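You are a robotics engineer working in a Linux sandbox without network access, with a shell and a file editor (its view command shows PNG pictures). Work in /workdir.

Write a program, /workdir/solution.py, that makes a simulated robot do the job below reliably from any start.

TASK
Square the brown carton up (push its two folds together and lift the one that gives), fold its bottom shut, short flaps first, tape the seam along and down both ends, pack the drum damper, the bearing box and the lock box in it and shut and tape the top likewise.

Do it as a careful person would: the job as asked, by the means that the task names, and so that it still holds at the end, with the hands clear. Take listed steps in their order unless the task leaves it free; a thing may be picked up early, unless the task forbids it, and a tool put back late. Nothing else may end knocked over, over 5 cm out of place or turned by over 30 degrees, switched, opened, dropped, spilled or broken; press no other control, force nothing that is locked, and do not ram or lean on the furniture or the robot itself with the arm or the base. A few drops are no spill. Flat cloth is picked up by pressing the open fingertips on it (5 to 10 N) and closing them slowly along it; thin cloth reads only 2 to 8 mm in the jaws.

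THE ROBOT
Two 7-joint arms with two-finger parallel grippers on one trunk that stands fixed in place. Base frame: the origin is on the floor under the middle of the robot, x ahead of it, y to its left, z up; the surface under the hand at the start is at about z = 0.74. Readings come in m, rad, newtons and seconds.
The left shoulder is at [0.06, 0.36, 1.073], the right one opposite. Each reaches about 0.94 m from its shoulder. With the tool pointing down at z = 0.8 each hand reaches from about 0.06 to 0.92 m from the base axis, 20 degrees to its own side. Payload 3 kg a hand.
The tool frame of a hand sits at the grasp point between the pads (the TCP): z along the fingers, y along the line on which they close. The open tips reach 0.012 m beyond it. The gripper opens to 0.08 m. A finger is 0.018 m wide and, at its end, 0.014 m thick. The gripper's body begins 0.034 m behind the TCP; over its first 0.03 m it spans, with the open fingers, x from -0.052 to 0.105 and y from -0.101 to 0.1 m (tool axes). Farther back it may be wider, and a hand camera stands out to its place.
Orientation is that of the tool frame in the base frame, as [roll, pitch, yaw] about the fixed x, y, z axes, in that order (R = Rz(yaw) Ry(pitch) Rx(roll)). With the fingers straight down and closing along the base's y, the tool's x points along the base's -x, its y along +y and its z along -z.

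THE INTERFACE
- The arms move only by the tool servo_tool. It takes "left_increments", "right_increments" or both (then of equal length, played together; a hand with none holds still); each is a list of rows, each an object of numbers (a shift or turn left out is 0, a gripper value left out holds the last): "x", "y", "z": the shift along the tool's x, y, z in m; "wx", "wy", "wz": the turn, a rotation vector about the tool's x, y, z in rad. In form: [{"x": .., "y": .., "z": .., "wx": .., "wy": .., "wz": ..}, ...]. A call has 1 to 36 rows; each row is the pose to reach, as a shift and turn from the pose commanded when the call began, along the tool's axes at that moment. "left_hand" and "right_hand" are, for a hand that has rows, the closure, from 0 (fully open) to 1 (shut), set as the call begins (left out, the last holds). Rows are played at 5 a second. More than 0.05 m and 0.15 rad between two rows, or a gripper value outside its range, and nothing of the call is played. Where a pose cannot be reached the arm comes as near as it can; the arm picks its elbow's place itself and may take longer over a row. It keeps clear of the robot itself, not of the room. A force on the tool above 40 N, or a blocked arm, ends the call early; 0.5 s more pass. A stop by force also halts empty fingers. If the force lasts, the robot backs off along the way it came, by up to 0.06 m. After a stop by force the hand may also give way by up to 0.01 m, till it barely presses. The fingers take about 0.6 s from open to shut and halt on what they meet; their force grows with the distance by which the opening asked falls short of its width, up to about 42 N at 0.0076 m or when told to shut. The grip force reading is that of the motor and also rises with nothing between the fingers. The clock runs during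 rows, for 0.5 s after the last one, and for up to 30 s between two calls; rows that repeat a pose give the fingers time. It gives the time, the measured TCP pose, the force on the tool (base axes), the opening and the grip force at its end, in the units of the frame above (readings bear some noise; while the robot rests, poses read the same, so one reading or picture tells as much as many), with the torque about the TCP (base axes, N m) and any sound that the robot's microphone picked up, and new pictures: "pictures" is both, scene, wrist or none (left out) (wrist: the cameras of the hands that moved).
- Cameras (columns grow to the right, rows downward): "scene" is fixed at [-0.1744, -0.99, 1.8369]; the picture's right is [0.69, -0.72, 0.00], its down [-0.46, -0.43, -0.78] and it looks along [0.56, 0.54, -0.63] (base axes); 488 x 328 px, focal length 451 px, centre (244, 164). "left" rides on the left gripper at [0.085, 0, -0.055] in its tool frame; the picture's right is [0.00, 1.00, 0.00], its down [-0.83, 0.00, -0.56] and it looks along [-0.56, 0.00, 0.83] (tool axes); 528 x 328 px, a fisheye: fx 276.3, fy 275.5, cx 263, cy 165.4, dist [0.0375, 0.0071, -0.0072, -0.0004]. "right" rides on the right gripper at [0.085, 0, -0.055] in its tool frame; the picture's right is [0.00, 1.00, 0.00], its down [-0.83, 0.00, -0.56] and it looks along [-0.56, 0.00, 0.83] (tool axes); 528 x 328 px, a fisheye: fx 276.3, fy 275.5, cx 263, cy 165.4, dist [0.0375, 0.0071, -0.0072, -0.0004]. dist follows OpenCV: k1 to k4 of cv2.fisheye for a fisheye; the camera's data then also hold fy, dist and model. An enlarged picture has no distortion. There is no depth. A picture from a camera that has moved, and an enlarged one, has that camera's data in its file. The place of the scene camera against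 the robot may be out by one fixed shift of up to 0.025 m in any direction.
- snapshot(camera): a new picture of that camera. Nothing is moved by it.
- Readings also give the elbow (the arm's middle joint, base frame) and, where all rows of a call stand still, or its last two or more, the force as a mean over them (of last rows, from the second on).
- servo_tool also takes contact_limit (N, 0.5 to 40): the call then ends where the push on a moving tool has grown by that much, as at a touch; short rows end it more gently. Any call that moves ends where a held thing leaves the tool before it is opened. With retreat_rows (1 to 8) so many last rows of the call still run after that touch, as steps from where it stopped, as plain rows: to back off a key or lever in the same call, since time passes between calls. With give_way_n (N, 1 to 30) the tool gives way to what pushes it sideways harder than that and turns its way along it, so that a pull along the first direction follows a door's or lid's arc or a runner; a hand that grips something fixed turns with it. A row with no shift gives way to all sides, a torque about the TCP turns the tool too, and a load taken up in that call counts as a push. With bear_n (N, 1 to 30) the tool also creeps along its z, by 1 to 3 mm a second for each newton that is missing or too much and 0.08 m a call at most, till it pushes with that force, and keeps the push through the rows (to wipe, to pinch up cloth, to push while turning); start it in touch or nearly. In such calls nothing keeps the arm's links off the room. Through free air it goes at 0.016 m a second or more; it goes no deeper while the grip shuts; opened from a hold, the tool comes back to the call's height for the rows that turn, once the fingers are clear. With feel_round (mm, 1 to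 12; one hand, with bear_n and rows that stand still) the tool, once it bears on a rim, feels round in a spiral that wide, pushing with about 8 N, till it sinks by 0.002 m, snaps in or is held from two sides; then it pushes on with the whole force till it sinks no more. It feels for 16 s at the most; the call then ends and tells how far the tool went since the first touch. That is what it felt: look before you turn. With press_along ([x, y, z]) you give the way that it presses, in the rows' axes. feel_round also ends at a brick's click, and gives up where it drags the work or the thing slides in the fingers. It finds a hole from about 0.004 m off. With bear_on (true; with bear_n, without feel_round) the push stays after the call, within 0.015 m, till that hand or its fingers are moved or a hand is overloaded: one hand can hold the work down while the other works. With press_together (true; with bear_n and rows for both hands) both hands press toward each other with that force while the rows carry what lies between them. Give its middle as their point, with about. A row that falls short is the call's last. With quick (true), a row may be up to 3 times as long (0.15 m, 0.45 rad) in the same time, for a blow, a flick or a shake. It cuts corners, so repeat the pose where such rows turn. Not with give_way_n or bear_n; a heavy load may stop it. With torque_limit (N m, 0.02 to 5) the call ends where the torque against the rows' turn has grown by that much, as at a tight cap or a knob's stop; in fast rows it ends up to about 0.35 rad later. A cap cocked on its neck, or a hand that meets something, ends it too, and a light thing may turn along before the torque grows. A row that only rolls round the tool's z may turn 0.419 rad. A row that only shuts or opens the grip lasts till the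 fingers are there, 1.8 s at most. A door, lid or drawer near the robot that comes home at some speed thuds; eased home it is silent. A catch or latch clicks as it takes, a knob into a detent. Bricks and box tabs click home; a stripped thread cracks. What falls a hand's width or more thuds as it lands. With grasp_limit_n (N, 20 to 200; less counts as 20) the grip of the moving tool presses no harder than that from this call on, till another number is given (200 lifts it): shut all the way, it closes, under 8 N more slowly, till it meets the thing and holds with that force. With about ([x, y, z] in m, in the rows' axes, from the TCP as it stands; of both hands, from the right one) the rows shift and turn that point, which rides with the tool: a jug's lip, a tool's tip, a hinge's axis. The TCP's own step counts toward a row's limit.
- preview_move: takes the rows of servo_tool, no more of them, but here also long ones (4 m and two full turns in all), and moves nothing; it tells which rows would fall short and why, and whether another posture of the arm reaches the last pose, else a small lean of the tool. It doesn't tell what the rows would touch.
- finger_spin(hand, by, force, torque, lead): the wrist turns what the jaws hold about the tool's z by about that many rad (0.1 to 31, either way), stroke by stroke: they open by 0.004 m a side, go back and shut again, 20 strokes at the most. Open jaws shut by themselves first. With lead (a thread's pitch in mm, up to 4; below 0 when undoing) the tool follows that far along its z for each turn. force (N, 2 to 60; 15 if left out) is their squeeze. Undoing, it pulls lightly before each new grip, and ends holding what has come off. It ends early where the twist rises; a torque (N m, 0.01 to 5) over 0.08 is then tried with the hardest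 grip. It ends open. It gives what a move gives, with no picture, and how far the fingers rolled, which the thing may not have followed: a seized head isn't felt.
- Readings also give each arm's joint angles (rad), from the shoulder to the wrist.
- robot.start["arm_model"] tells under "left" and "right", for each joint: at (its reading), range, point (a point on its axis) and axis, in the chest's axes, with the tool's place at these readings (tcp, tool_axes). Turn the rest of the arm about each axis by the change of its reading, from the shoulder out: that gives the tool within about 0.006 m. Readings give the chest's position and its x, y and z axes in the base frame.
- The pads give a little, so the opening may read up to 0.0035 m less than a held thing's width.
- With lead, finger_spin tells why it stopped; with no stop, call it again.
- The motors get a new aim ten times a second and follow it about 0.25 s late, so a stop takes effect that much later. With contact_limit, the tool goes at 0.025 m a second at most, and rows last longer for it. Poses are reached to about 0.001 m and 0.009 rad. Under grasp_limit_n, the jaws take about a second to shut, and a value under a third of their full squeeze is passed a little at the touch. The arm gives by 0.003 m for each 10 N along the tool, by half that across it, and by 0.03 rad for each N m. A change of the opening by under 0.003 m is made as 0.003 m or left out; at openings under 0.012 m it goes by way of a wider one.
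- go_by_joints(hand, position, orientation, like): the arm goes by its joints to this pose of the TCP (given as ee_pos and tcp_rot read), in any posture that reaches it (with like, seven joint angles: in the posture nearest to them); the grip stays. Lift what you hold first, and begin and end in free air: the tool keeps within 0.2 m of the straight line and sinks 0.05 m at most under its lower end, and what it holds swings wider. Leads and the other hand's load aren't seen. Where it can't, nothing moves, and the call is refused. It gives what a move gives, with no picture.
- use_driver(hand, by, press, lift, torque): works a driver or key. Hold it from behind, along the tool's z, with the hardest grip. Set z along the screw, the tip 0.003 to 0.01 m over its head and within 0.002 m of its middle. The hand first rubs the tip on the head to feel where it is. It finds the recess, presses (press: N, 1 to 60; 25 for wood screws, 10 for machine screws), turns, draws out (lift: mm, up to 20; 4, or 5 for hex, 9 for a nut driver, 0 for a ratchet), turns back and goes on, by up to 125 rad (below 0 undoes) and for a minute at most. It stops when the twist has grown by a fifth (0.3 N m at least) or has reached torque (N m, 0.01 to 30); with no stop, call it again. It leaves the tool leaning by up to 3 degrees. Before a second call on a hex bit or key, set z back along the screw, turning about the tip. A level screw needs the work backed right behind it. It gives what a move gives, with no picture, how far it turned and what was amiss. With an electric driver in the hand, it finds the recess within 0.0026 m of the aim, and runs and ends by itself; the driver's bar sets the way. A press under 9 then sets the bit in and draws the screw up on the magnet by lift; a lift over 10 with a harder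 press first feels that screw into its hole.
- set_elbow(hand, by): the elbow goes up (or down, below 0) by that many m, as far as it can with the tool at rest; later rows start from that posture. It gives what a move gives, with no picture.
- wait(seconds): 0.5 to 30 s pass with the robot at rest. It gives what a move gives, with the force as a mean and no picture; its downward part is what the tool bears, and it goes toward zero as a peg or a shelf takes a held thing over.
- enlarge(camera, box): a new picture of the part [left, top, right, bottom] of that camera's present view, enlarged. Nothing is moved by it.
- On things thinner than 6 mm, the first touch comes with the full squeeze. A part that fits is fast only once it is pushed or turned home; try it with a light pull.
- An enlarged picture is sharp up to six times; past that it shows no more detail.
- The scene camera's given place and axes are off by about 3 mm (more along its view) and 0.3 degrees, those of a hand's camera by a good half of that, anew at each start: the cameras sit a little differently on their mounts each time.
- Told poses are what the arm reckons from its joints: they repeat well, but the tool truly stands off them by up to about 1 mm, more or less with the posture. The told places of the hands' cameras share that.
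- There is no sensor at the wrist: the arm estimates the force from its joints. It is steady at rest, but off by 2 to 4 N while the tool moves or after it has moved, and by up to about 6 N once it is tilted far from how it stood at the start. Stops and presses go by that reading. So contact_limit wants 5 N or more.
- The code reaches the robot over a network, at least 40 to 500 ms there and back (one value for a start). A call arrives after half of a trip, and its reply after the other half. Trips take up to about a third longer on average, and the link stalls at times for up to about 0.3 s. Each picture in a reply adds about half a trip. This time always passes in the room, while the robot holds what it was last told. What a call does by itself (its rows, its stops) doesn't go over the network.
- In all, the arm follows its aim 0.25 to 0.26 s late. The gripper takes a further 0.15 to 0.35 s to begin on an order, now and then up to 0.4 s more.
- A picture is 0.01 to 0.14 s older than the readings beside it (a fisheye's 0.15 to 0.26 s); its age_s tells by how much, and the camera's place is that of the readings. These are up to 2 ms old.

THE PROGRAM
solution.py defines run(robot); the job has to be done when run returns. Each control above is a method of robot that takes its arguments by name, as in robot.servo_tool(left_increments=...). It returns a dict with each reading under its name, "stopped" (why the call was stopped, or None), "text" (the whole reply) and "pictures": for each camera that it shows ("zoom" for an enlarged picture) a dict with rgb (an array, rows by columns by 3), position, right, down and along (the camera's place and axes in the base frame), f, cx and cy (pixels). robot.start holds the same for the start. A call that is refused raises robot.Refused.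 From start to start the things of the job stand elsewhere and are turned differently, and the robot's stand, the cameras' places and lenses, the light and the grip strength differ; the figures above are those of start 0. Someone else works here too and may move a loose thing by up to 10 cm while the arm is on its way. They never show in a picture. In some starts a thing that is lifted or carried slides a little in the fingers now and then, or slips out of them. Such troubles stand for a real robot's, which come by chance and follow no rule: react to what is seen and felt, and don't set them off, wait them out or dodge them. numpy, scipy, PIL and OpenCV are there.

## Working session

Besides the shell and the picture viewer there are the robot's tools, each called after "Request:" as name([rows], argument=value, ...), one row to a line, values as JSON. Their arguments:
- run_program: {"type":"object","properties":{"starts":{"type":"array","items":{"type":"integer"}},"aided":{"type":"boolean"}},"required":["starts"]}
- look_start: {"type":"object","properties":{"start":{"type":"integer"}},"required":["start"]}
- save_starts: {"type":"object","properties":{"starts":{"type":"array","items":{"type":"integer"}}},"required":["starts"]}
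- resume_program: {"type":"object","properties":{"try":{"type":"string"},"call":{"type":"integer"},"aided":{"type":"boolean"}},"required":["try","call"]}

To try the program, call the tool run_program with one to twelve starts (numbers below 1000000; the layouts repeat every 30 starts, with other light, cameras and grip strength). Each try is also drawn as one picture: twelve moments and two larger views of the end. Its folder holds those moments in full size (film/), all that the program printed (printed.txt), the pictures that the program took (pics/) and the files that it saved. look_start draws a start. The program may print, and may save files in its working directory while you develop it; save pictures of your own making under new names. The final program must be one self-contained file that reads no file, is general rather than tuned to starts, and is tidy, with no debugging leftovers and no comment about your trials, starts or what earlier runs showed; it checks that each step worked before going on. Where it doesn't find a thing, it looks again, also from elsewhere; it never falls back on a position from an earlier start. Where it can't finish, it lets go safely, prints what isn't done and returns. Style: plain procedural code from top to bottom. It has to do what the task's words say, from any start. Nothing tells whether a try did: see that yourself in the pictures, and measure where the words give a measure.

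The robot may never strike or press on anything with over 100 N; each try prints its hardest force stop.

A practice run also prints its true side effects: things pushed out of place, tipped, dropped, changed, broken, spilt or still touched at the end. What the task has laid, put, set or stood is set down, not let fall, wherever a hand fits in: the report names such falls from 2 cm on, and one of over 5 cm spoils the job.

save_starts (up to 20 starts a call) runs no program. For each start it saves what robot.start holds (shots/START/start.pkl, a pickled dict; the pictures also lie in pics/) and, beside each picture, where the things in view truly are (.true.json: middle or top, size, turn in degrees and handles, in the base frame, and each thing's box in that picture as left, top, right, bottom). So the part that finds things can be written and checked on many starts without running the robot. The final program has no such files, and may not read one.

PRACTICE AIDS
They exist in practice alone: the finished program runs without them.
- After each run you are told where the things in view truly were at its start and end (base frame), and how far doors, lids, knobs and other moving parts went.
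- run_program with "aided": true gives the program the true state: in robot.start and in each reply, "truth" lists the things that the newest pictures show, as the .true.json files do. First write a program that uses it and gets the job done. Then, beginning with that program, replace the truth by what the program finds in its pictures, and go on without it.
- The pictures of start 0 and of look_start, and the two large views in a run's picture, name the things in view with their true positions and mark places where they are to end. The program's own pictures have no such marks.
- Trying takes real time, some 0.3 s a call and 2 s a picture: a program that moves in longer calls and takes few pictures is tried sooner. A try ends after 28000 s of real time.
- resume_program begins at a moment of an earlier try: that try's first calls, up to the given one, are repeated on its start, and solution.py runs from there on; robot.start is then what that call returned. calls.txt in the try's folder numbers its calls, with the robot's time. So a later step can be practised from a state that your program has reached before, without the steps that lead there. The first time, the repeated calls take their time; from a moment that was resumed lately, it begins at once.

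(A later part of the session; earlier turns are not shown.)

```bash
                    q = np.array(r[h + '_joint angles']); m = np.minimum(q - LO, HI - q); m[3] -= 0.35
                    out.append('%s %s F%s w%.4f' % (h[0], r3(r[h + '_ee_pos'], 4), r3(r[h + '_contact_force'], 0), r[h + '_gripper_width']) + (' Q%d %s' % (m.argmin() + 1, r3(q, 2)) if m.min() < 0.12 or name != 'servo_tool' else ''))
                extra = [l[:150] for l in r['text'].split('\n') if l and not l.startswith(('time', 'left_', 'right_', 'chest', 'left joints', 'right joints', 'stops so'))]
                print('#%d t%.0f %s' % (AID.calls, r['time'], chain[0] if chain else ''), *out, *extra, file=AID.log, flush=True)
                if r['stopped'] or any('reach' in e or 'short' in e for e in extra): print('  ! #%d' % AID.calls, chain[:2], str(r['stopped'] or extra)[:140])
            return r
        return f
_look = look
def look(hands=HANDS):
    AID.seen = {}
    pics = _look(hands); AID.n += 1
    AID.looks.append(dict(n=AID.n, call=AID.calls, step=AID.step, hands=list(hands), truth=AID.seen, jaws=[jaws(h) for h in hands], tools=[measured(h).tolist() for h in HANDS], pos=[list(map(float, p['position'])) for p in pics],
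                          carton=None if not hasattr(S, 'carton') else {k: np.asarray(v).tolist() for k, v in vars(S.carton).items()}))
    json.dump(AID.looks, open('looks.json', 'w'))
    return pics
def true_carton(seen, guess):
    P = []; Q = []
    side = {'front': (0, -.0765, .0505), 'back': (0, .0765, .0505), 'left': (.107, 0, .047), 'right': (-.107, 0, .047)}
    for n, t in seen.items():
        w = n.split()
        if n == 'brown carton': P.append((0, -.0765, 0)); Q.append(t['centre'])
        elif n.endswith('wall'): P.append((*side[w[2]][:2], 0)); Q.append(t['centre'])
        elif n.endswith('flap'): s = side[w[2]]; P.append((s[0], s[1], s[2] * (1 if w[3] == 'top' else -1))); Q.append(t['pivot'])
    if len(P) < 4: return None
    th = [t['now'] if 'back' not in n else 180 - t['now'] for n, t in seen.items() if n.endswith('wall')]; th = np.mean(th) if th else 90
    P = np.array(P); Q = np.array(Q); P[:, 0] -= P[:, 1] * cos(th); P[:, 1] *= sin(th)
    R = Rotation.align_vectors(Q - Q.mean(0), P - P.mean(0))[0].as_matrix(); c = Q.mean(0) - R @ P.mean(0)
    sg = np.sign(np.diag(R.T @ guess.pose[:3, :3])); R = R * sg
    off = Rotation.from_matrix(R @ guess.pose[:3, :3].T).as_rotvec(degrees=True)
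    end, other = ('top', 'bottom') if sg[2] > 0 else ('bottom', 'top')
    ang = lambda w, e: seen.get('brown carton %s %s flap' % (w, e), {}).get('now')
    names = ('back', 'front') if sg[1] > 0 else ('front', 'back')
    out = copy.deepcopy(guess); out.pose = pose([c[0], c[1], guess.pose[2, 3]], rot(Z, off[2]) @ guess.pose[:3, :3])
    out.shear = -sg[0] * sg[1] / np.tan(np.radians(th)); out.long = [g if ang(n, end) is None else ang(n, end) for n, g in zip(names, guess.long)]
    out.note = 'dz %.4f tip %.1f short %s other %s' % (c[2] - guess.pose[2, 3], np.hypot(*off[:2]), [ang(w, end) for w in ('left', 'right')], [ang(w, other) for w in side])
    out.bad = np.hypot(*off[:2]) > 15 or th < 45
    return out
def tell(c): return '%s yaw %.1f shear %.2f long %s' % (r3(c.pose[:2, 3], 4), wrap(bearing_of(c.pose[:3, np.argmin(abs(c.pose[2, :2]))]), 90), c.shear, r3(c.long, 0))
def both(name, true, show):
    real = globals().get(name)
    def f(*a):
        t = true(*a); v = None
        if real:
            t0 = time.process_time(); v = real(*a); t0 = time.process_time() - t0
        if show: print('   %s #%d' % (name[4:], AID.calls), *[x for x in a[1:] if isinstance(x, str)], show(t, v) + (' (%.1fs)' % t0 if real and t0 > 3 else ''))
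        return v if name in AID.use or 'all' in AID.use else t
    globals()[name] = f
def t_table(pics): S.edge = getattr(S, 'edge', 0.545)
def t_flat(pics):
    c = AID.seen.get('brown carton') or AID.seen.get('brown carton inside') and None
    if c: return on_table(*c['centre'][:2], c['yaw'] + 90) @ pose([0, -0.075, 0])
    c = AID.seen.get('brown carton front top flap')
    if c: return on_table(*c['pivot'][:2], bearing_of(np.subtract(c['centre'], c['pivot']))) @ pose([-0.0505, -0.075, 0])
def t_gun(pics):
    g = AID.seen.get('red tape gun')
    return on_table(*g['centre'][:2], g['yaw']) if g else None
def t_part(pics, name, near=None):
    g = AID.seen.get(name)
    if not g: return None
    yaw = g['yaw'] if near is None else bearing_of(near.pose[:3, 0]) + wrap(g['yaw'] - bearing_of(near.pose[:3, 0]), 90 if name == BEARING else 180)
    if name == DAMPER: yaw = AID.rod + wrap(g['yaw'] - AID.rod, 180)
    return SimpleNamespace(name=name, size=PARTS[name], pose=on_table(*g['centre'][:2], yaw))
AID.rod = 20
def t_carton(pics, guess):
    c = true_carton(AID.seen, guess)
    if c is None: return None
    AID.note = c.note; bad = c.bad; del c.note, c.bad
    return None if bad else c
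def t_inside(pics, name):
    g = AID.seen.get(name); AID.note = str(g and (r3(at(inv(rim()), g['centre'])), g['yaw'], g['tilt']))
    return bool(g) and bool(np.all(np.abs(at(inv(rim()), g['centre'])) < (0.1, 0.075, 0.1)))
def planar(t, v):
    if t is None or v is None: return 'true %s seen %s' % tuple(None if a is None else (r3(a[:2, 3]), round(bearing_of(a[:3, 0]))) for a in (t, v))
    return 'true %s %.0f err %s mm %.1f deg' % (r3(t[:2, 3]), bearing_of(t[:3, 0]), r3((v - t)[:2, 3] * 1000, 1), wrap(bearing_of(v[:3, 0]) - bearing_of(t[:3, 0]), 90))
if 'see_table' not in globals():
    see_table = t_table
    def is_table(points): return bool(np.all((points[:, 0] > S.edge) & (points[:, 1] < 0.47)))
both('see_flat', t_flat, planar); both('see_gun', t_gun, planar)
both('see_part', t_part, lambda t, v: planar(t and t.pose, v and v.pose))
both('see_carton', t_carton, lambda t, v: (tell(t) if t else 'None') + ' ' + getattr(AID, 'note', '') + ('' if v is None else ' | SEEN ' + tell(v)))
both('see_inside', t_inside, lambda t, v: '%s %s seen %s' % (t, AID.note, v))
both('see_tape', lambda pics: True, lambda t, v: str(v))
_run = run
def _named(name, step):
    def f():
        AID.step = name; print('== %s #%d t%.0f' % (name, AID.calls, S.reply.get('time', 0))); print('==', name, file=AID.log); step()
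    return f
def run(robot):
    global STEPS
    AID.log = open('moves.txt', 'w'); AID.calls = CALL0; _keep(robot.start); robot = Spy(robot)
    if 'left_ee_pos' not in robot.start: robot.start = robot.wait(seconds=0.5)
    steps = STEPS[FIRST:LAST]
    if FIRST: steps = (('resume', resume),) + steps
    STEPS = tuple((n, _named(n, f)) for n, f in steps)
    _run(robot); AID.log.close()
E
cat > mk2.sh <<'E'
#!/bin/bash
# mk2.sh USE FIRST LAST CALL0 [resume.py]
{ cat p1_base.py p2_see.py p3_job.py; echo; echo "USE, VERBOSE, FIRST, LAST, CALL0 = '${1:-}', 0, ${2:-0}, ${3:-99}, ${4:-0}"; cat aid.py; [ -n "$5" ] && cat $5; } > solution.py
python3 -c "import ast;ast.parse(open('solution.py').read())"
E
chmod +x mk2.sh
cat > fake.py <<'E'
import sys,json,copy,numpy as np
from kin import fk,ik,M
import kin
src=''.join(open(f).read() for f in ('p1_base.py','p2_see.py','p3_job.py'))
g={}; exec(compile(src,'job','exec'),g); globals().update(g)
LO,HI=np.array(M['left']['range']).T
def follow(h,q,B,null=None):
    A=fk(h,q); d,a=apart(A,B); n=max(1,int(np.ceil(max(d/0.02,a/4))))
    for j in range(n):
        T=blend(A,B,(j+1)/n)
        for k in range(3):
            C,P,W=fk(h,q,True)
            e=np.r_[T[:3,3]-C[:3,3],0.3*Rotation.from_matrix(T[:3,:3]@C[:3,:3].T).as_rotvec()]
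            J=np.vstack([np.cross(W,C[:3,3]-P).T,0.3*W.T])
            free=np.ones(7)
            for r in range(2):
                Jp=(J*free).T@np.linalg.inv((J*free)@J.T+1e-5*np.eye(6)); dq=Jp@e
                hit=(q+dq<LO)|(q+dq>HI)
                if not hit.any(): break
                free[hit]=0
            if null is not None: dq+=(np.eye(7)-Jp@J)@null(q)
            q=np.clip(q+dq*min(1,0.3/max(abs(dq).max(),1e-9)),LO,HI)
    return q
class Fake:
    class Refused(Exception): pass
    def __init__(s):
        s.q={h:np.array(M[h]['at']) for h in HANDS}; s.cmd={h:fk(h,s.q[h]) for h in HANDS}; s.w={h:0.08 for h in HANDS}; s.t=0; s.start=s.reply(); s.worst={}
    def reply(s):
        r=dict(stopped=None,text='heard: rip snap',time=s.t)
        for h in HANDS:
            T=s.cmd[h]; r.update({h+'_ee_pos':T[:3,3],h+'_tcp_rot':Rotation.from_matrix(T[:3,:3]).as_euler('xyz'),h+'_contact_force':np.array([0,10*SIDE[h],0]),h+'_gripper_width':s.w[h],h+'_joint angles':s.q[h]})
        return r
    def servo_tool(s,**k):
        fr=sys._getframe(1)
        while fr.f_code.co_name in ('move','go','travel','roll'): fr=fr.f_back
        where='%s:%d'%(fr.f_code.co_name,fr.f_lineno-OFF); n=0
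        for h in HANDS:
            if h+'_hand' in k:
                s.w[h]=0.08*(1-k[h+'_hand'])
                if s.w[h]==0: s.w[h]={'take_gun':0.022,'carry_by_flap':0.003}.get(fr.f_back.f_code.co_name,PARTS.get(fr.f_back.f_locals.get('name'),(0,0))[1])
            A=s.cmd[h]; rows=k.get(h+'_increments',[]); n=max(n,len(rows)); bad=None
            for r in rows:
                B=A@pose([r['x'],r['y'],r['z']],Rotation.from_rotvec([r['wx'],r['wy'],r['wz']]).as_matrix())
                d,a=apart(s.cmd[h],B); assert d<=0.05 and a<=8.59,(where,d,a)
                q0=s.q[h]; q=s.q[h]=follow(h,q0,B); s.cmd[h]=B
                m=np.minimum(q-LO,HI-q); m[3]-=0.45; T,P,W=fk(h,q,True); e=apart(T,B)[0]; jump=abs(q-q0).max()
                low=hand_points(B,s.w[h])[:,2].min()-TABLE; arm=min(P[3][2]-0.07,P[4][2]-0.06)-TABLE
                sc=min(m.min()-0.12,(0.002-e)*100,0.4-jump,(arm-0.1)*5)
                if sc<0 and (bad is None or sc<bad[0]): bad=(sc,'%s %s q%d margin %.2f err %.3f jump %.2f arm %.2f'%(where,h,m.argmin()+1,m.min(),e,jump,arm),np.round(q,2).tolist(),np.round(B[:3,3],3).tolist())
            if bad: print('   ',*bad[1:])
        s.t+=n*0.2+0.7; return s.reply()
    def set_elbow(s,hand,by):
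        for i in range(40): s.q[hand]=follow(hand,s.q[hand],s.cmd[hand],lambda q:np.array([0,0,-0.1*np.clip(q[2],-.5,.5),0,0,0,0]))
        s.t+=2; return s.reply()
OFF=len((open('p1_base.py').read()+open('p2_see.py').read()).split('\n'))-1
def trial(flat,parts,gun,edge=0.545,last=99):
    r=Fake(); g['look']=lambda hands=HANDS:[]
    def table(p): S.edge=edge
    g['see_table']=table; g['is_table']=lambda P: bool(np.all((P[:,0]>edge)&(P[:,1]<0.47)))
    st={'n':0}
    def see_flat(p):
        st['n']+=1
        return on_table(*flat[:2],flat[2]+90)@pose([0,-0.075,0]) if st['n']<3 else on_table(S.spot[0],S.spot[1]-0.075)
    g['see_flat']=see_flat; g['see_gun']=lambda p:on_table(*gun)
    g['see_part']=lambda p,name,near=None: near or SimpleNamespace(name=name,size=PARTS[name],pose=on_table(*parts[list(PARTS).index(name)]))
    g['see_carton']=lambda p,c:c; g['see_inside']=lambda p,n:True; g['see_tape']=lambda p:True
    def named(n,f):
        def h():
            f()
            if n.startswith('clearing'): print('   staged',[(np.round(p.pose[:2,3],2).tolist(),round(bearing_of(p.pose[:3,0]))) for p in S.parts.values()])
        return h
    steps=STEPS; g['STEPS']=[(n,named(n,f)) for i,(n,f) in enumerate(STEPS) if last==99 or i in last]
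    if last!=99: S.carton=SimpleNamespace(pose=pose([0.66,-0.08,0.7925]),shear=0,short=0,long=[-70,-70],lower=90)
    g['run'](r); print('   time',round(r.t))
L={0:((.75,-.13,-108),[(.66,.07,12),(.70,.17,-73),(.86,.17,8)],(.84,-.57,10)),
1:((.74,-.18,-121),[(.71,.01,-8),(.69,.2,-69),(.84,.21,-35)],(.75,-.52,-8)),
3:((.67,-.14,-85),[(.8,.06,2),(.72,.18,-51),(.91,.15,-16)],(.84,-.54,24)),
6:((.69,-.17,-63),[(.76,.06,-41),(.61,.15,-84),(.79,.18,-11)],(.76,-.5,6)),
10:((.72,-.1,-112),[(.74,.06,-6),(.6,.1,-89),(.69,.23,-33)],(.73,-.56,17)),
12:((.73,-.17,-83),[(.67,.03,7),(.63,.16,-90),(.9,.09,-24)],(.78,-.6,-5)),
18:((.71,-.17,-97),[(.75,.07,-37),(.6,.06,-100),(.75,.21,-23)],(.78,-.6,-5)),
19:((.65,-.23,-64),[(.67,-.07,6),(.66,.09,-50),(.87,-.05,-1)],(.78,-.62,-5))}
if __name__=='__main__':
    for a in sys.argv[1:]:
        print('start',a); trial(*L[int(a.rstrip('p'))],last=(0,1,2,8,9,10) if a.endswith('p') else 99)
E
time python3 fake.py 3
```

```text
start 3
Stopped: the lock box is out of reach. Not done: clearing a place to work on; squaring the carton up; standing it bottom up; folding the bottom shut; taping the bottom; turning the carton upright; spreading the top flaps; packing the drum damper; packing the bearing box; packing the lock box; folding the top shut; taping the top.
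   time 28
real	0m0.615s
user	0m0.716s
sys	0m0.036s
```

```bash
cd /workdir && ls && wc -l p1_base.py p2_see.py p3_job.py aid.py fake.py && cat p1_base.py
```

```text
aid.py
e1.py
e10.py
e11.py
e12.py
e13.py
e14.py
e15.py
e16.py
e17.py
e18.py
e19.py
e2.py
e3.py
e4.py
e5.py
e6.py
e7.py
e8.py
e9.py
fake.py
gun.py
kin.py
lib.py
mk.sh
mk2.sh
mont.py
ov.py
p1_base.py
p2_see.py
p3_job.py
pics
runs
shots
solution.py
start0
t1.py
t2.py
v
  227 p1_base.py
   24 p2_see.py
  694 p3_job.py
  123 aid.py
   85 fake.py
 1153 total
"""Square up a flat carton, shut and tape its bottom, pack three parts, shut and tape its top.

Lengths are in m and angles in degrees. Poses are 4 x 4 matrices in the base frame.
"""
from types import SimpleNamespace

import cv2
import numpy as np
from scipy.spatial.transform import Rotation

X, Y, Z = np.eye(3)
HANDS = ("left", "right")
SIDE = {"left": 1, "right": -1}
TABLE = 0.74

# The carton: inner length and width, wall height, flap length, board thickness.
LENGTH, WIDTH, WALL, FLAP, BOARD = 0.21, 0.15, 0.101, 0.075, 0.0035

DAMPER, BEARING, LOCK = "drum damper", "bearing box", "lock box"
PARTS = {DAMPER: (0.166, 0.026, 0.027), BEARING: (0.056, 0.056, 0.024), LOCK: (0.09, 0.05, 0.038)}

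# The tape gun's frame lies on the table under its middle, x toward its roller.
GUN_GRIP = np.array([-0.043, -0.017, 0.030])
GUN_ROLLER = np.array([0.141, -0.0505, 0.029])

S = SimpleNamespace()  # the robot, its last reply, the commanded poses and what has been seen


class NotDone(Exception):
    """A step could not be finished."""


def must(worked, trouble):
    if not worked:
        raise NotDone(trouble)


# ---------------------------------------------------------------- geometry

def unit(v):
    return np.asarray(v, float) / np.linalg.norm(v)


def sin(angle):
    return np.sin(np.radians(angle))


def cos(angle):
    return np.cos(np.radians(angle))


def wrap(angle, period=360):
    return (angle + period / 2) % period - period / 2


def bearing_of(v):
    return np.degrees(np.arctan2(v[1], v[0]))


def rot(axis, angle):
    return Rotation.from_rotvec(unit(axis) * np.radians(angle)).as_matrix()


def pose(place=(0, 0, 0), axes=np.eye(3)):
    T = np.eye(4)
    T[:3, :3], T[:3, 3] = axes, place
    return T


def on_table(x, y, yaw=0):
    return pose([x, y, TABLE], rot(Z, yaw))


def inv(T):
    return pose(-T[:3, :3].T @ T[:3, 3], T[:3, :3].T)


def at(T, points):
    return np.asarray(points, float) @ T[:3, :3].T + T[:3, 3]


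def shifted(T, shift):
    return pose(T[:3, 3] + shift, T[:3, :3])


def raised(T, height):
    return shifted(T, Z * height)


def turn_between(A, B):
    return Rotation.from_matrix(A[:3, :3].T @ B[:3, :3]).as_rotvec()


def apart(A, B):
    return np.linalg.norm(A[:3, 3] - B[:3, 3]), np.degrees(np.linalg.norm(turn_between(A, B)))


def blend(A, B, s):
    turn = Rotation.from_rotvec(s * turn_between(A, B)).as_matrix()
    return pose(A[:3, 3] + s * (B[:3, 3] - A[:3, 3]), A[:3, :3] @ turn)


def corners(low, high):
    return np.array([(x, y, z) for x in (low[0], high[0]) for y in (low[1], high[1]) for z in (low[2], high[2])])


def downward(heading, tilt=0):
    """Tool axes with the fingers down, the camera toward heading and the wrist leaning away from it by tilt."""
    return rot(Z, heading) @ rot(Y, -tilt) @ np.diag([1.0, -1.0, -1.0])


def fingertip(place, axes, edge):
    """The tool pose that puts a fingertip edge at place: +1 is the camera's side, -1 the other."""
    return pose(place, axes) @ pose([-0.008 * edge, 0, -0.012])


def shoulder(hand):
    return np.array([0.06, 0.36 * SIDE[hand], 1.073])


def heading_of(hand, T):
    """The camera's heading, counted within the range that the wrist can roll through."""
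    x, y = T[:3, 0], T[:3, 1]
    heading = bearing_of([x[0] - y[1], x[1] + y[0]])
    middle = 120 * SIDE[hand] + bearing_of(T[:3, 3] - shoulder(hand))
    return middle + wrap(heading - middle)


def in_reach(hand, T):
    """Whether the arm gets to T without being stretched out and with room left in its wrist."""
    x, y, z = at(inv(T), shoulder(hand))
    out = (at(T, [0, 0, -0.21]) - shoulder(hand))[:2]
    lean = np.degrees(np.arcsin(T[:2, 2] @ unit(out)))
    roll = heading_of(hand, T) - bearing_of(out) - 120 * SIDE[hand]
    return np.hypot(np.hypot(x, y) - 0.088, z + 0.21) < 0.695 and abs(roll) < 148 and lean < 150 * np.linalg.norm(out) - 43


# ---------------------------------------------------------------- moving

def reading(hand, name):
    return np.array(S.reply[f"{hand}_{name}"])


def measured(hand):
    return pose(reading(hand, "ee_pos"), Rotation.from_euler("xyz", reading(hand, "tcp_rot")).as_matrix())


def jaws(hand):
    return float(reading(hand, "gripper_width"))


def heard(sound):
    return sound in S.sounds


def row_to(start, T):
    values = [*at(inv(start), T[:3, 3]), *turn_between(start, T)]
    return dict(zip(("x", "y", "z", "wx", "wy", "wz"), map(float, values)))


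def move(left=None, right=None, step=0.04, turn=8.0, rest=0, opening=None, **options):
    """Take the hands through their poses together. Returns whether they went all the way."""
    opening = opening or {}
    ways = {hand: way if isinstance(way, list) else [way] for hand, way in zip(HANDS, (left, right)) if way is not None}
    for hand in opening:
        ways.setdefault(hand, [S.aim[hand]])
    legs = max(map(len, ways.values()))
    ways = {hand: [S.aim[hand]] + way + [way[-1]] * (legs - len(way)) for hand, way in ways.items()}
    rows = {hand: [] for hand in ways}
    for i in range(legs):
        count = max(1, int(np.ceil(max(np.max(np.divide(apart(way[i], way[i + 1]), (step, turn))) for way in ways.values()))))
        for hand, way in ways.items():
            rows[hand] += [blend(way[i], way[i + 1], (k + 1) / count) for k in range(count)]
    rows = {hand: path + path[-1:] * rest for hand, path in rows.items()}
    options.update({f"{hand}_hand": float(np.clip(1 - width / 0.08, 0, 1)) for hand, width in opening.items()})
    S.sounds = ""
    for first in range(0, max(map(len, rows.values())), 36):
        part = {hand: path[first:first + 36] for hand, path in rows.items()}
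        increments = {f"{hand}_increments": [row_to(S.aim[hand], T) for T in path] for hand, path in part.items()}
        S.reply = S.robot.servo_tool(**increments, **options)
        S.sounds += "".join(line for line in S.reply["text"].splitlines() if line.startswith("heard"))
        halted = bool(S.reply["stopped"])
        for hand, path in part.items():
            distance, angle = apart(path[-1], measured(hand))
            short = distance > 0.005 + 0.0006 * np.linalg.norm(reading(hand, "contact_force")) or angle > 5
            S.aim[hand] = measured(hand) if S.reply["stopped"] or short else path[-1]
            halted = halted or short
        if halted:
            return False
    return True


def go(left=None, right=None, **options):
    must(move(left, right, **options), f"a hand was held up ({S.reply['stopped'] or 'it fell short'})")


def set_jaws(hand, width):
    move(opening={hand: width}, rest=4)
    return jaws(hand)


def way_to(hand, T, start=None):
    """Poses on a straight line to T that roll the wrist round the side where it has room."""
    start = S.aim[hand] if start is None else start
    first, last = heading_of(hand, start), heading_of(hand, T)
    A, B = start @ pose(axes=rot(Z, first)), T @ pose(axes=rot(Z, last))
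    return [blend(A, B, s) @ pose(axes=rot(Z, -first - s * (last - first))) for s in np.linspace(0, 1, 7)[1:]]


def travel(left=None, right=None, **options):
    go(**{hand: way_to(hand, T) for hand, T in zip(HANDS, (left, right)) if T is not None}, **options)


def lift_to(height, hands=HANDS):
    """Draw the hands straight up, if they are lower."""
    ways = {hand: raised(S.aim[hand], height - S.aim[hand][2, 3]) for hand in hands if S.aim[hand][2, 3] < height - 0.005}
    if ways:
        move(**ways)


def raise_elbows(hands=HANDS):
    """Bring the arms back to their plain posture, in which all joints have room."""
    for hand in hands:
        if abs(reading(hand, "joint angles")[2]) > 0.3:
            S.reply = S.robot.set_elbow(hand=hand, by=0.3)
```

```bash
cd /workdir && cat p2_see.py && sed -n 1,330p p3_job.py
```

```text
# ---------------------------------------------------------------- seeing

# A hand's camera in the tool frame: its place and the way it looks.
CAMERA_PLACE, CAMERA_VIEW = np.array([0.085, 0, -0.055]), np.array([-0.56, 0, 0.83])


def look(hands=HANDS):
    S.reply = S.robot.wait(seconds=0.5)
    return [S.robot.snapshot(camera=hand)["pictures"][hand] for hand in hands]


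def panels(carton):
    """The corners of the carton's walls and flaps in its own frame: x along it, z toward the end being worked on."""
    result = []
    for out, along, half, span, low, upper in ((X, Y, LENGTH / 2, WIDTH / 2, BOARD, carton.short), (-X, Y, LENGTH / 2, WIDTH / 2, BOARD, carton.short),
                                               (Y, X, WIDTH / 2, LENGTH / 2, 0, carton.long[0]), (-Y, X, WIDTH / 2, LENGTH / 2, 0, carton.long[1])):
        height = WALL / 2 - low
        result.append(corners((half, -span, -height), (half + BOARD, span, height)) @ np.array([out, along, Z]))
        for up, angle in ((Z, upper), (-Z, carton.lower)):
            axes = np.array([out * cos(angle) + up * sin(angle), along, up * cos(angle) - out * sin(angle)])
            result.append(out * half + up * height + corners((0, 0.002 - span, 0), (BOARD, span - 0.002, FLAP)) @ axes)
    return [panel + carton.shear * panel[:, 1:2] * X for panel in result]


# ---------------------------------------------------------------- looking round

def survey():
    """Look over the table from above, and again from other places while something is missing."""
    lift_to(1.0)
    found = {}
    for x, y in ((0.55, 0.0), (0.6, 0.12), (0.55, -0.14)):
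        travel(pose([x, y + 0.2, 1.1], downward(180)), pose([x, y - 0.36, 1.1], downward(180)), opening={hand: 0.08 for hand in HANDS})
        pictures = look()
        see_table(pictures)
        seen = {"carton": see_flat(pictures), "tape gun": see_gun(pictures), **{name: see_part(pictures, name) for name in PARTS}}
        found.update({name: thing for name, thing in seen.items() if thing is not None})
        if len(found) == len(seen):
            break
    must(len(found) == len(seen), "not found: " + ", ".join(name for name in seen if name not in found))
    S.flat, S.gun, S.parts = found["carton"], found["tape gun"], {name: found[name] for name in PARTS}
    S.spot = np.array([max(0.655, S.edge + 0.115), -0.08])


def viewing(hand, target, heading, tilt, distance):
    """A tool pose whose camera looks at target, leaning back further where the arm needs it."""
    for lean in (tilt, 30, 45):
        axes = downward(heading, lean)
        T = pose(target - axes @ (CAMERA_PLACE + distance * CAMERA_VIEW), axes)
        if in_reach(hand, T):
            return T
    return pose(target - unit(target - shoulder(hand) * [1, 1, 0] - Z * target[2]) * 0.2 + Z * 0.26, downward(180))


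def standing_by(hand, out=0.19):
    return pose([S.spot[0] - 0.04, S.spot[1] + out * SIDE[hand], 1.1], downward(90 * SIDE[hand], -10))


def stand_by(hands=HANDS):
    """Take the hands to where they are clear of the carton and look at it from both sides."""
    travel(**{hand: standing_by(hand) for hand in hands}, opening={hand: 0.08 for hand in hands})
    raise_elbows(hands)


def check_carton(trouble):
    """Measure the carton, which should be about where and as S.carton says."""
    stand_by()
    for shift in ([-0.08, 0, 0.04], None):
        seen = see_carton(look(), S.carton)
        if seen is not None:
            S.carton = seen
            return seen
        must(shift is not None, trouble)
        go(*(shifted(S.aim[hand], shift) for hand in HANDS))


def rim():
    """The frame in the middle of the carton's upper opening, level with the long flaps' hinges."""
    return S.carton.pose @ pose([0, 0, WALL / 2])


# ---------------------------------------------------------------- the parts

def hand_points(T, width):
    """Points on the outside of the hand at T, with the jaws that far open."""
    body = [(x, y, z) for x in (-0.02, 0.02) for y in np.linspace(-0.1, 0.1, 11) for z in (-0.034, -0.07, -0.11)]
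    wrist = [(0.045 * cos(a), 0.045 * sin(a), z) for a in range(0, 360, 45) for z in (-0.11, -0.16, -0.21)]
    fingers = [(x, side * (width / 2 + y), z) for x in (-0.009, 0.009) for side in (-1, 1) for y, z in ((0.014, 0.012), (0.026, -0.025))]
    block, camera = corners((-0.053, -0.016, -0.08), (-0.03, 0.016, -0.043)), corners((0.08, -0.015, -0.084), (0.105, 0.015, -0.055))
    return at(T, np.vstack([body, wrist, fingers, block, camera]))


def clearance(points, things):
    """The least distance from the points to the boxes round the things."""
    least = 1.0
    for thing in things:
        beyond = np.abs(at(inv(thing.pose), points) - Z * thing.size[2] / 2) - np.array(thing.size) / 2
        least = min(least, (np.linalg.norm(np.maximum(beyond, 0), axis=1) + np.minimum(beyond.max(axis=1), 0)).min())
    return least


def obstacles(name, carton_stands):
    """The other parts, and the room that the carton takes with its long flaps spread."""
    room = SimpleNamespace(pose=on_table(*S.spot), size=(LENGTH + 0.02, WIDTH + 2 * FLAP, WALL + FLAP))
    return [part for other, part in S.parts.items() if other != name] + [room] * carton_stands


def grips(part, packing):
    """Tool poses for a part, in its own frame.

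    The hand does not fit into the carton. So for packing a part is taken at one end with the hand
    leaning back: under an upright hand its other end then hangs down to the carton's floor.
    """
    length, width, height = part.size
    headings = (0, 90, 180, 270) if abs(length - width) < 0.002 else (0, 180)
    if not packing:
        middle = [-0.02 if part.name == DAMPER else 0, 0, max(height - 0.014, 0.02)]
        return [pose(middle, downward(heading, tilt)) for tilt in (0, 25, 40) for heading in headings]
    back, up = min(length / 2 - 0.006, 0.05), max(height - 0.007, 0.019)
    tilt = next((a for a in range(10, 42) if (length / 2 + back) * sin(a) + up * cos(a) > 0.061), 42)
    return [pose(axes=rot(Z, heading)) @ pose([-back, 0, up], downward(0, tilt)) for heading in (headings[:1] if part.name == DAMPER else headings)]


def opening_for(part):
    return min(part.size[1] + 0.022, 0.08)


def best_grip(part, packing, things):
    """The first of the grips within reach that has enough room round it, or the roomiest, and that room."""
    rated = [(min(clearance(hand_points(part.pose @ grip, opening_for(part)), things), 0.015), grip)
             for grip in grips(part, packing) if in_reach("left", part.pose @ grip)]
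    return max(rated, key=lambda pair: pair[0], default=(-1, None))[::-1]


def can_be_packed(part):
    return best_grip(part, True, obstacles(part.name, True))[1] > 0.005


def footprint(part, margin=0.0):
    x, y = np.array(part.size[:2]) / 2 + margin
    return at(part.pose, [(a, b, 0.01) for a in np.linspace(-x, x, 7) for b in (-y, 0, y)])


def in_the_way(part):
    return footprint(part)[:, 1].min() < S.spot[1] + 0.2


def free_place(part, grip):
    """The best place for the part to wait at, left of where the carton is worked on."""
    things, rated = obstacles(part.name, True), []
    for x in np.arange(S.edge + 0.06, 0.86, 0.03):
        for y in np.arange(S.spot[1] + 0.27, 0.5, 0.03):
            for yaw in (0, 45, 90):
                there = SimpleNamespace(name=part.name, size=part.size, pose=on_table(x, y, yaw))
                if in_the_way(there) or not is_table(footprint(there, 0.025)) or not in_reach("left", there.pose @ grip):
                    continue
                room = min(clearance(footprint(there), things) / 4, clearance(hand_points(there.pose @ grip, opening_for(part)), things),
                           best_grip(there, True, things)[1])
                rated.append((room - 0.01 * np.hypot(x - 0.72, y - 0.3) - 1e-5 * yaw, there.pose))
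    must(rated, f"there is no free place for the {part.name}")
    return max(rated, key=lambda pair: pair[0])[1]


def search_part(name):
    """Look for a part all over the left arm's side of the table."""
    for x, y, heading in ((0.55, 0.2, 180), (0.62, 0.36, 180), (0.62, 0.1, 90), (0.52, -0.02, 180)):
        lift_to(1.0, ["left"])
        travel(pose([x, y, 1.1], downward(heading)), opening={"left": 0.08})
        part = see_part(look(), name)
        if part is not None:
            S.parts[name] = part
            return
    raise NotDone(f"the {name} is not to be seen")


def pick_up(name, packing, carton_stands):
    """Take a part in the left hand, after a close look. Returns the grip, or None if it has to be planned anew."""
    part = S.parts[name]
    grip = best_grip(part, packing, obstacles(name, carton_stands))[0]
    must(grip is not None, f"the {name} is out of reach")
    view = viewing("left", part.pose[:3, 3], heading_of("left", part.pose @ grip), 20, 0.26)
    if carton_stands:
        travel(raised(view, max(0, 0.99 - view[2, 3])), opening={"left": 0.08})
    travel(view, opening={"left": 0.08})
    raise_elbows(["left"])
    seen = see_part(look(["left"]), name, part)
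    if seen is None:
        search_part(name)
        return None
    S.parts[name] = seen
    distance, angle = apart(seen.pose, part.pose)
    if distance > 0.02 or angle > 12 or seen.size != part.size:
        return None
    T = seen.pose @ grip
    down = (move(way_to("left", raised(T, 0.09)) + [raised(T, 0.04)], opening={"left": opening_for(part)})
            and move(T, step=0.01, rest=1, contact_limit=12))
    if down and abs(set_jaws("left", 0) - part.size[1]) < 0.006:
        S.held, S.grip = name, grip
        return grip
    set_jaws("left", opening_for(part))
    lift_to(TABLE + 0.14, ["left"])
    return None


def still_holds(part):
    if jaws("left") < part.size[1] - 0.008:
        S.held = None
    return S.held is not None


def set_down(part, T):
    """Lower the held part till it stands on the table, and leave it there."""
    move(raised(T, 0.015))
    move(raised(T, -0.001), step=0.005, rest=1, contact_limit=8)
    set_jaws("left", opening_for(part))
    S.held = None
    lift_to(TABLE + 0.14, ["left"])


def move_aside(name, carton_stands=False):
    """Take a part to a free place from which it can be packed."""
    for _ in range(5):
        grip = pick_up(name, False, carton_stands)
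        if grip is None:
            continue
        part = S.parts[name]
        place = free_place(part, grip)
        start = raised(S.aim["left"], 0.055)
        arrived = move([start] + way_to("left", raised(place @ grip, 0.055), start), rest=1)
        if still_holds(part):
            set_down(part, place @ grip if arrived else part.pose @ grip)
            part.pose = place if arrived else part.pose
            if arrived:
                return
        else:
            search_part(name)
    raise NotDone(f"the {name} could not be moved aside")


def clear_work_spot():
    for name in sorted(PARTS, key=lambda name: S.parts[name].pose[1, 3]):
        if in_the_way(S.parts[name]) or not can_be_packed(S.parts[name]):
            move_aside(name)


# ---------------------------------------------------------------- squaring the carton up

def find_flat_carton():
    lift_to(0.95)
    for shift in ([0, 0, 0], [-0.06, 0, 0.03], [0.03, -0.1, 0]):
        travel(*(shifted(standing_by(hand, 0.2), np.add(shift, [0, -0.1, 0])) for hand in HANDS), opening={hand: 0.08 for hand in HANDS})
        raise_elbows()
        S.flat = see_flat(look())
        if S.flat is not None:
            return
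    raise NotDone("the flat carton is not to be seen")


def pressing(hand, places):
    """Poses with shut fingers on the places, the wrist leaning toward the shoulder as far as the reach needs."""
    toward = unit(np.cross(Z, shoulder(hand) - places[0]))
    for lean in range(0, 30, 5):
        axes = rot(toward, lean) @ downward(90 * SIDE[hand])
        low = 0.009 * abs(axes[2, 0]) + 0.014 * abs(axes[2, 1])
        poses = [pose(place + Z * low, axes) @ pose([0, 0, -0.012]) for place in places]
        if all(in_reach(hand, raised(T, 0.06)) for T in poses):
            break
    return poses


def slide_flat_carton():
    """Press both hands on the flat carton and slide it to the work spot."""
    goal = on_table(S.spot[0], S.spot[1] - WIDTH / 2)
    for attempt in range(5):
        find_flat_carton()
        distance, angle = apart(S.flat, goal)
        if distance < 0.015 and angle < 4:
            return
        path = [blend(S.flat, goal, s) for s in np.linspace(0, 1, 9)]
        ways = {hand: pressing(hand, [at(T, [-0.035, 0.12 * SIDE[hand], 2 * BOARD]) for T in path]) for hand in HANDS}
        travel(**{hand: raised(ways[hand][0], 0.06) for hand in HANDS}, opening={hand: 0 for hand in HANDS})
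        if move(**{hand: raised(ways[hand][0], 0.012) for hand in HANDS}, step=0.02):
            depth = 0.003 + 0.001 * attempt
            if move(**{hand: raised(ways[hand][0], -depth) for hand in HANDS}, step=0.004, rest=2):
                move(**{hand: [raised(T, -depth) for T in ways[hand]] for hand in HANDS}, step=0.012, rest=2)
        move(*(raised(S.aim[hand], 0.03) for hand in HANDS), step=0.015)
    raise NotDone("the flat carton could not be slid to the work spot")


def lift_fold(heights, squeeze):
    """Push the folds together and lift the right one, then bend the walls past square so that they spring back to it."""
    fold = S.flat @ pose([0, (LENGTH + WIDTH) / 2, 0])
    level = {hand: 0.0 for hand in HANDS}

    def tip(hand, y, z, tilt):
        return fold @ fingertip([0, y, z + level[hand]], downward(90 * SIDE[hand], -tilt), -1)

    def beside(out, left, right):
        return tip("left", out, left, 9), tip("right", -LENGTH - WIDTH - out, right, 12)

    def on_arc(angles, push):
        """The left hand stops the near wall; the right one carries the far fold round its wall's hinge."""
        ways = [], []
        for angle in angles:
            inward = np.interp(angle, (10, 18, 28, 40, 80), (push, push - 0.004, 0.004, 0.002, 0.001))
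            radius = WIDTH - np.interp(angle, (70, 85), (0, 0.003))
            back = max(0, 0.052 - 0.068 / np.tan(np.radians(angle)))
            ways[0].append(tip("left", back - inward, heights[0], 9))
            ways[1].append(tip("right", inward - LENGTH - radius * cos(angle), 0.004 + radius * sin(angle), np.interp(angle, (30, 90), (12, 24))))
        return ways

    def pushing():
        return (reading("left", "contact_force") - reading("right", "contact_force")) @ fold[:3, 1] / 2

    travel(*beside(0.015, 0.08, 0.08), opening={hand: 0.04 for hand in HANDS})
    go(*beside(0.012, 0.012, 0.013), step=0.02)
    move(*beside(0.012, 0.0005, 0.0015), step=0.004, rest=3)
    for hand, low in zip(HANDS, (0.0028, 0.0037)):
        level[hand] = float(np.clip(at(measured(hand), [-0.008, 0, 0.012])[2] - TABLE - low, -0.002, 0.002))
    go(*beside(0.008, *heights), step=0.004, rest=1)
    opened = move(*beside(-0.008, *heights), step=0.004, rest=1) and move(*on_arc([10], squeeze), step=0.008, rest=2) and pushing() > 6
    opened = opened and move(*on_arc([18, 28], squeeze), step=0.008, rest=2) and pushing() < 13
    if not opened:
        move(*beside(-0.006, *heights), step=0.006)
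        move(*beside(0.015, *heights), step=0.006)
        return False
    go(*on_arc(range(40, 91, 10), squeeze), step=0.008, turn=3.5, rest=1)
    go([shifted(S.aim["left"], [0, 0.03, 0.01]), shifted(S.aim["left"], [0, 0.07, 0.15])])
    move(right=on_arc([100, 110, 120, 128, 134], squeeze)[1], step=0.008, rest=30)
    go(right=on_arc([125, 115, 105, 95, 85, 75], squeeze)[1], step=0.01)
    go(right=shifted(S.aim["right"], [0, -0.04, 0.05]), step=0.02)
    lying = fold @ pose([0, -LENGTH / 2, WIDTH / 2 + BOARD], np.column_stack([Y, -Z, -X]))
    S.carton = SimpleNamespace(pose=lying, shear=0.05, short=0, long=[0, 0], lower=0)
    return True


def square_up():
    for heights, squeeze in (((0.0046, 0.0098), 0.012), ((0.0042, 0.009), 0.015), ((0.0052, 0.0106), 0.015), ((0.0038, 0.0082), 0.017)):
        slide_flat_carton()
        if lift_fold(heights, squeeze):
            must(abs(check_carton("the carton did not open").shear) < 0.3, "the carton does not stay square")
            return
    raise NotDone("the carton's folds do not give")


# ---------------------------------------------------------------- turning the carton

def lowest(C):
    return min(at(C, panel)[:, 2].min() for panel in panels(S.carton))


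def quarter_turn(hold, trouble):
    """Clamp the carton between the hands at hold (in its frame) and tip its top away from the robot."""
    C = S.carton.pose
    axis = np.argmax(np.abs(C[1, :3]))
```

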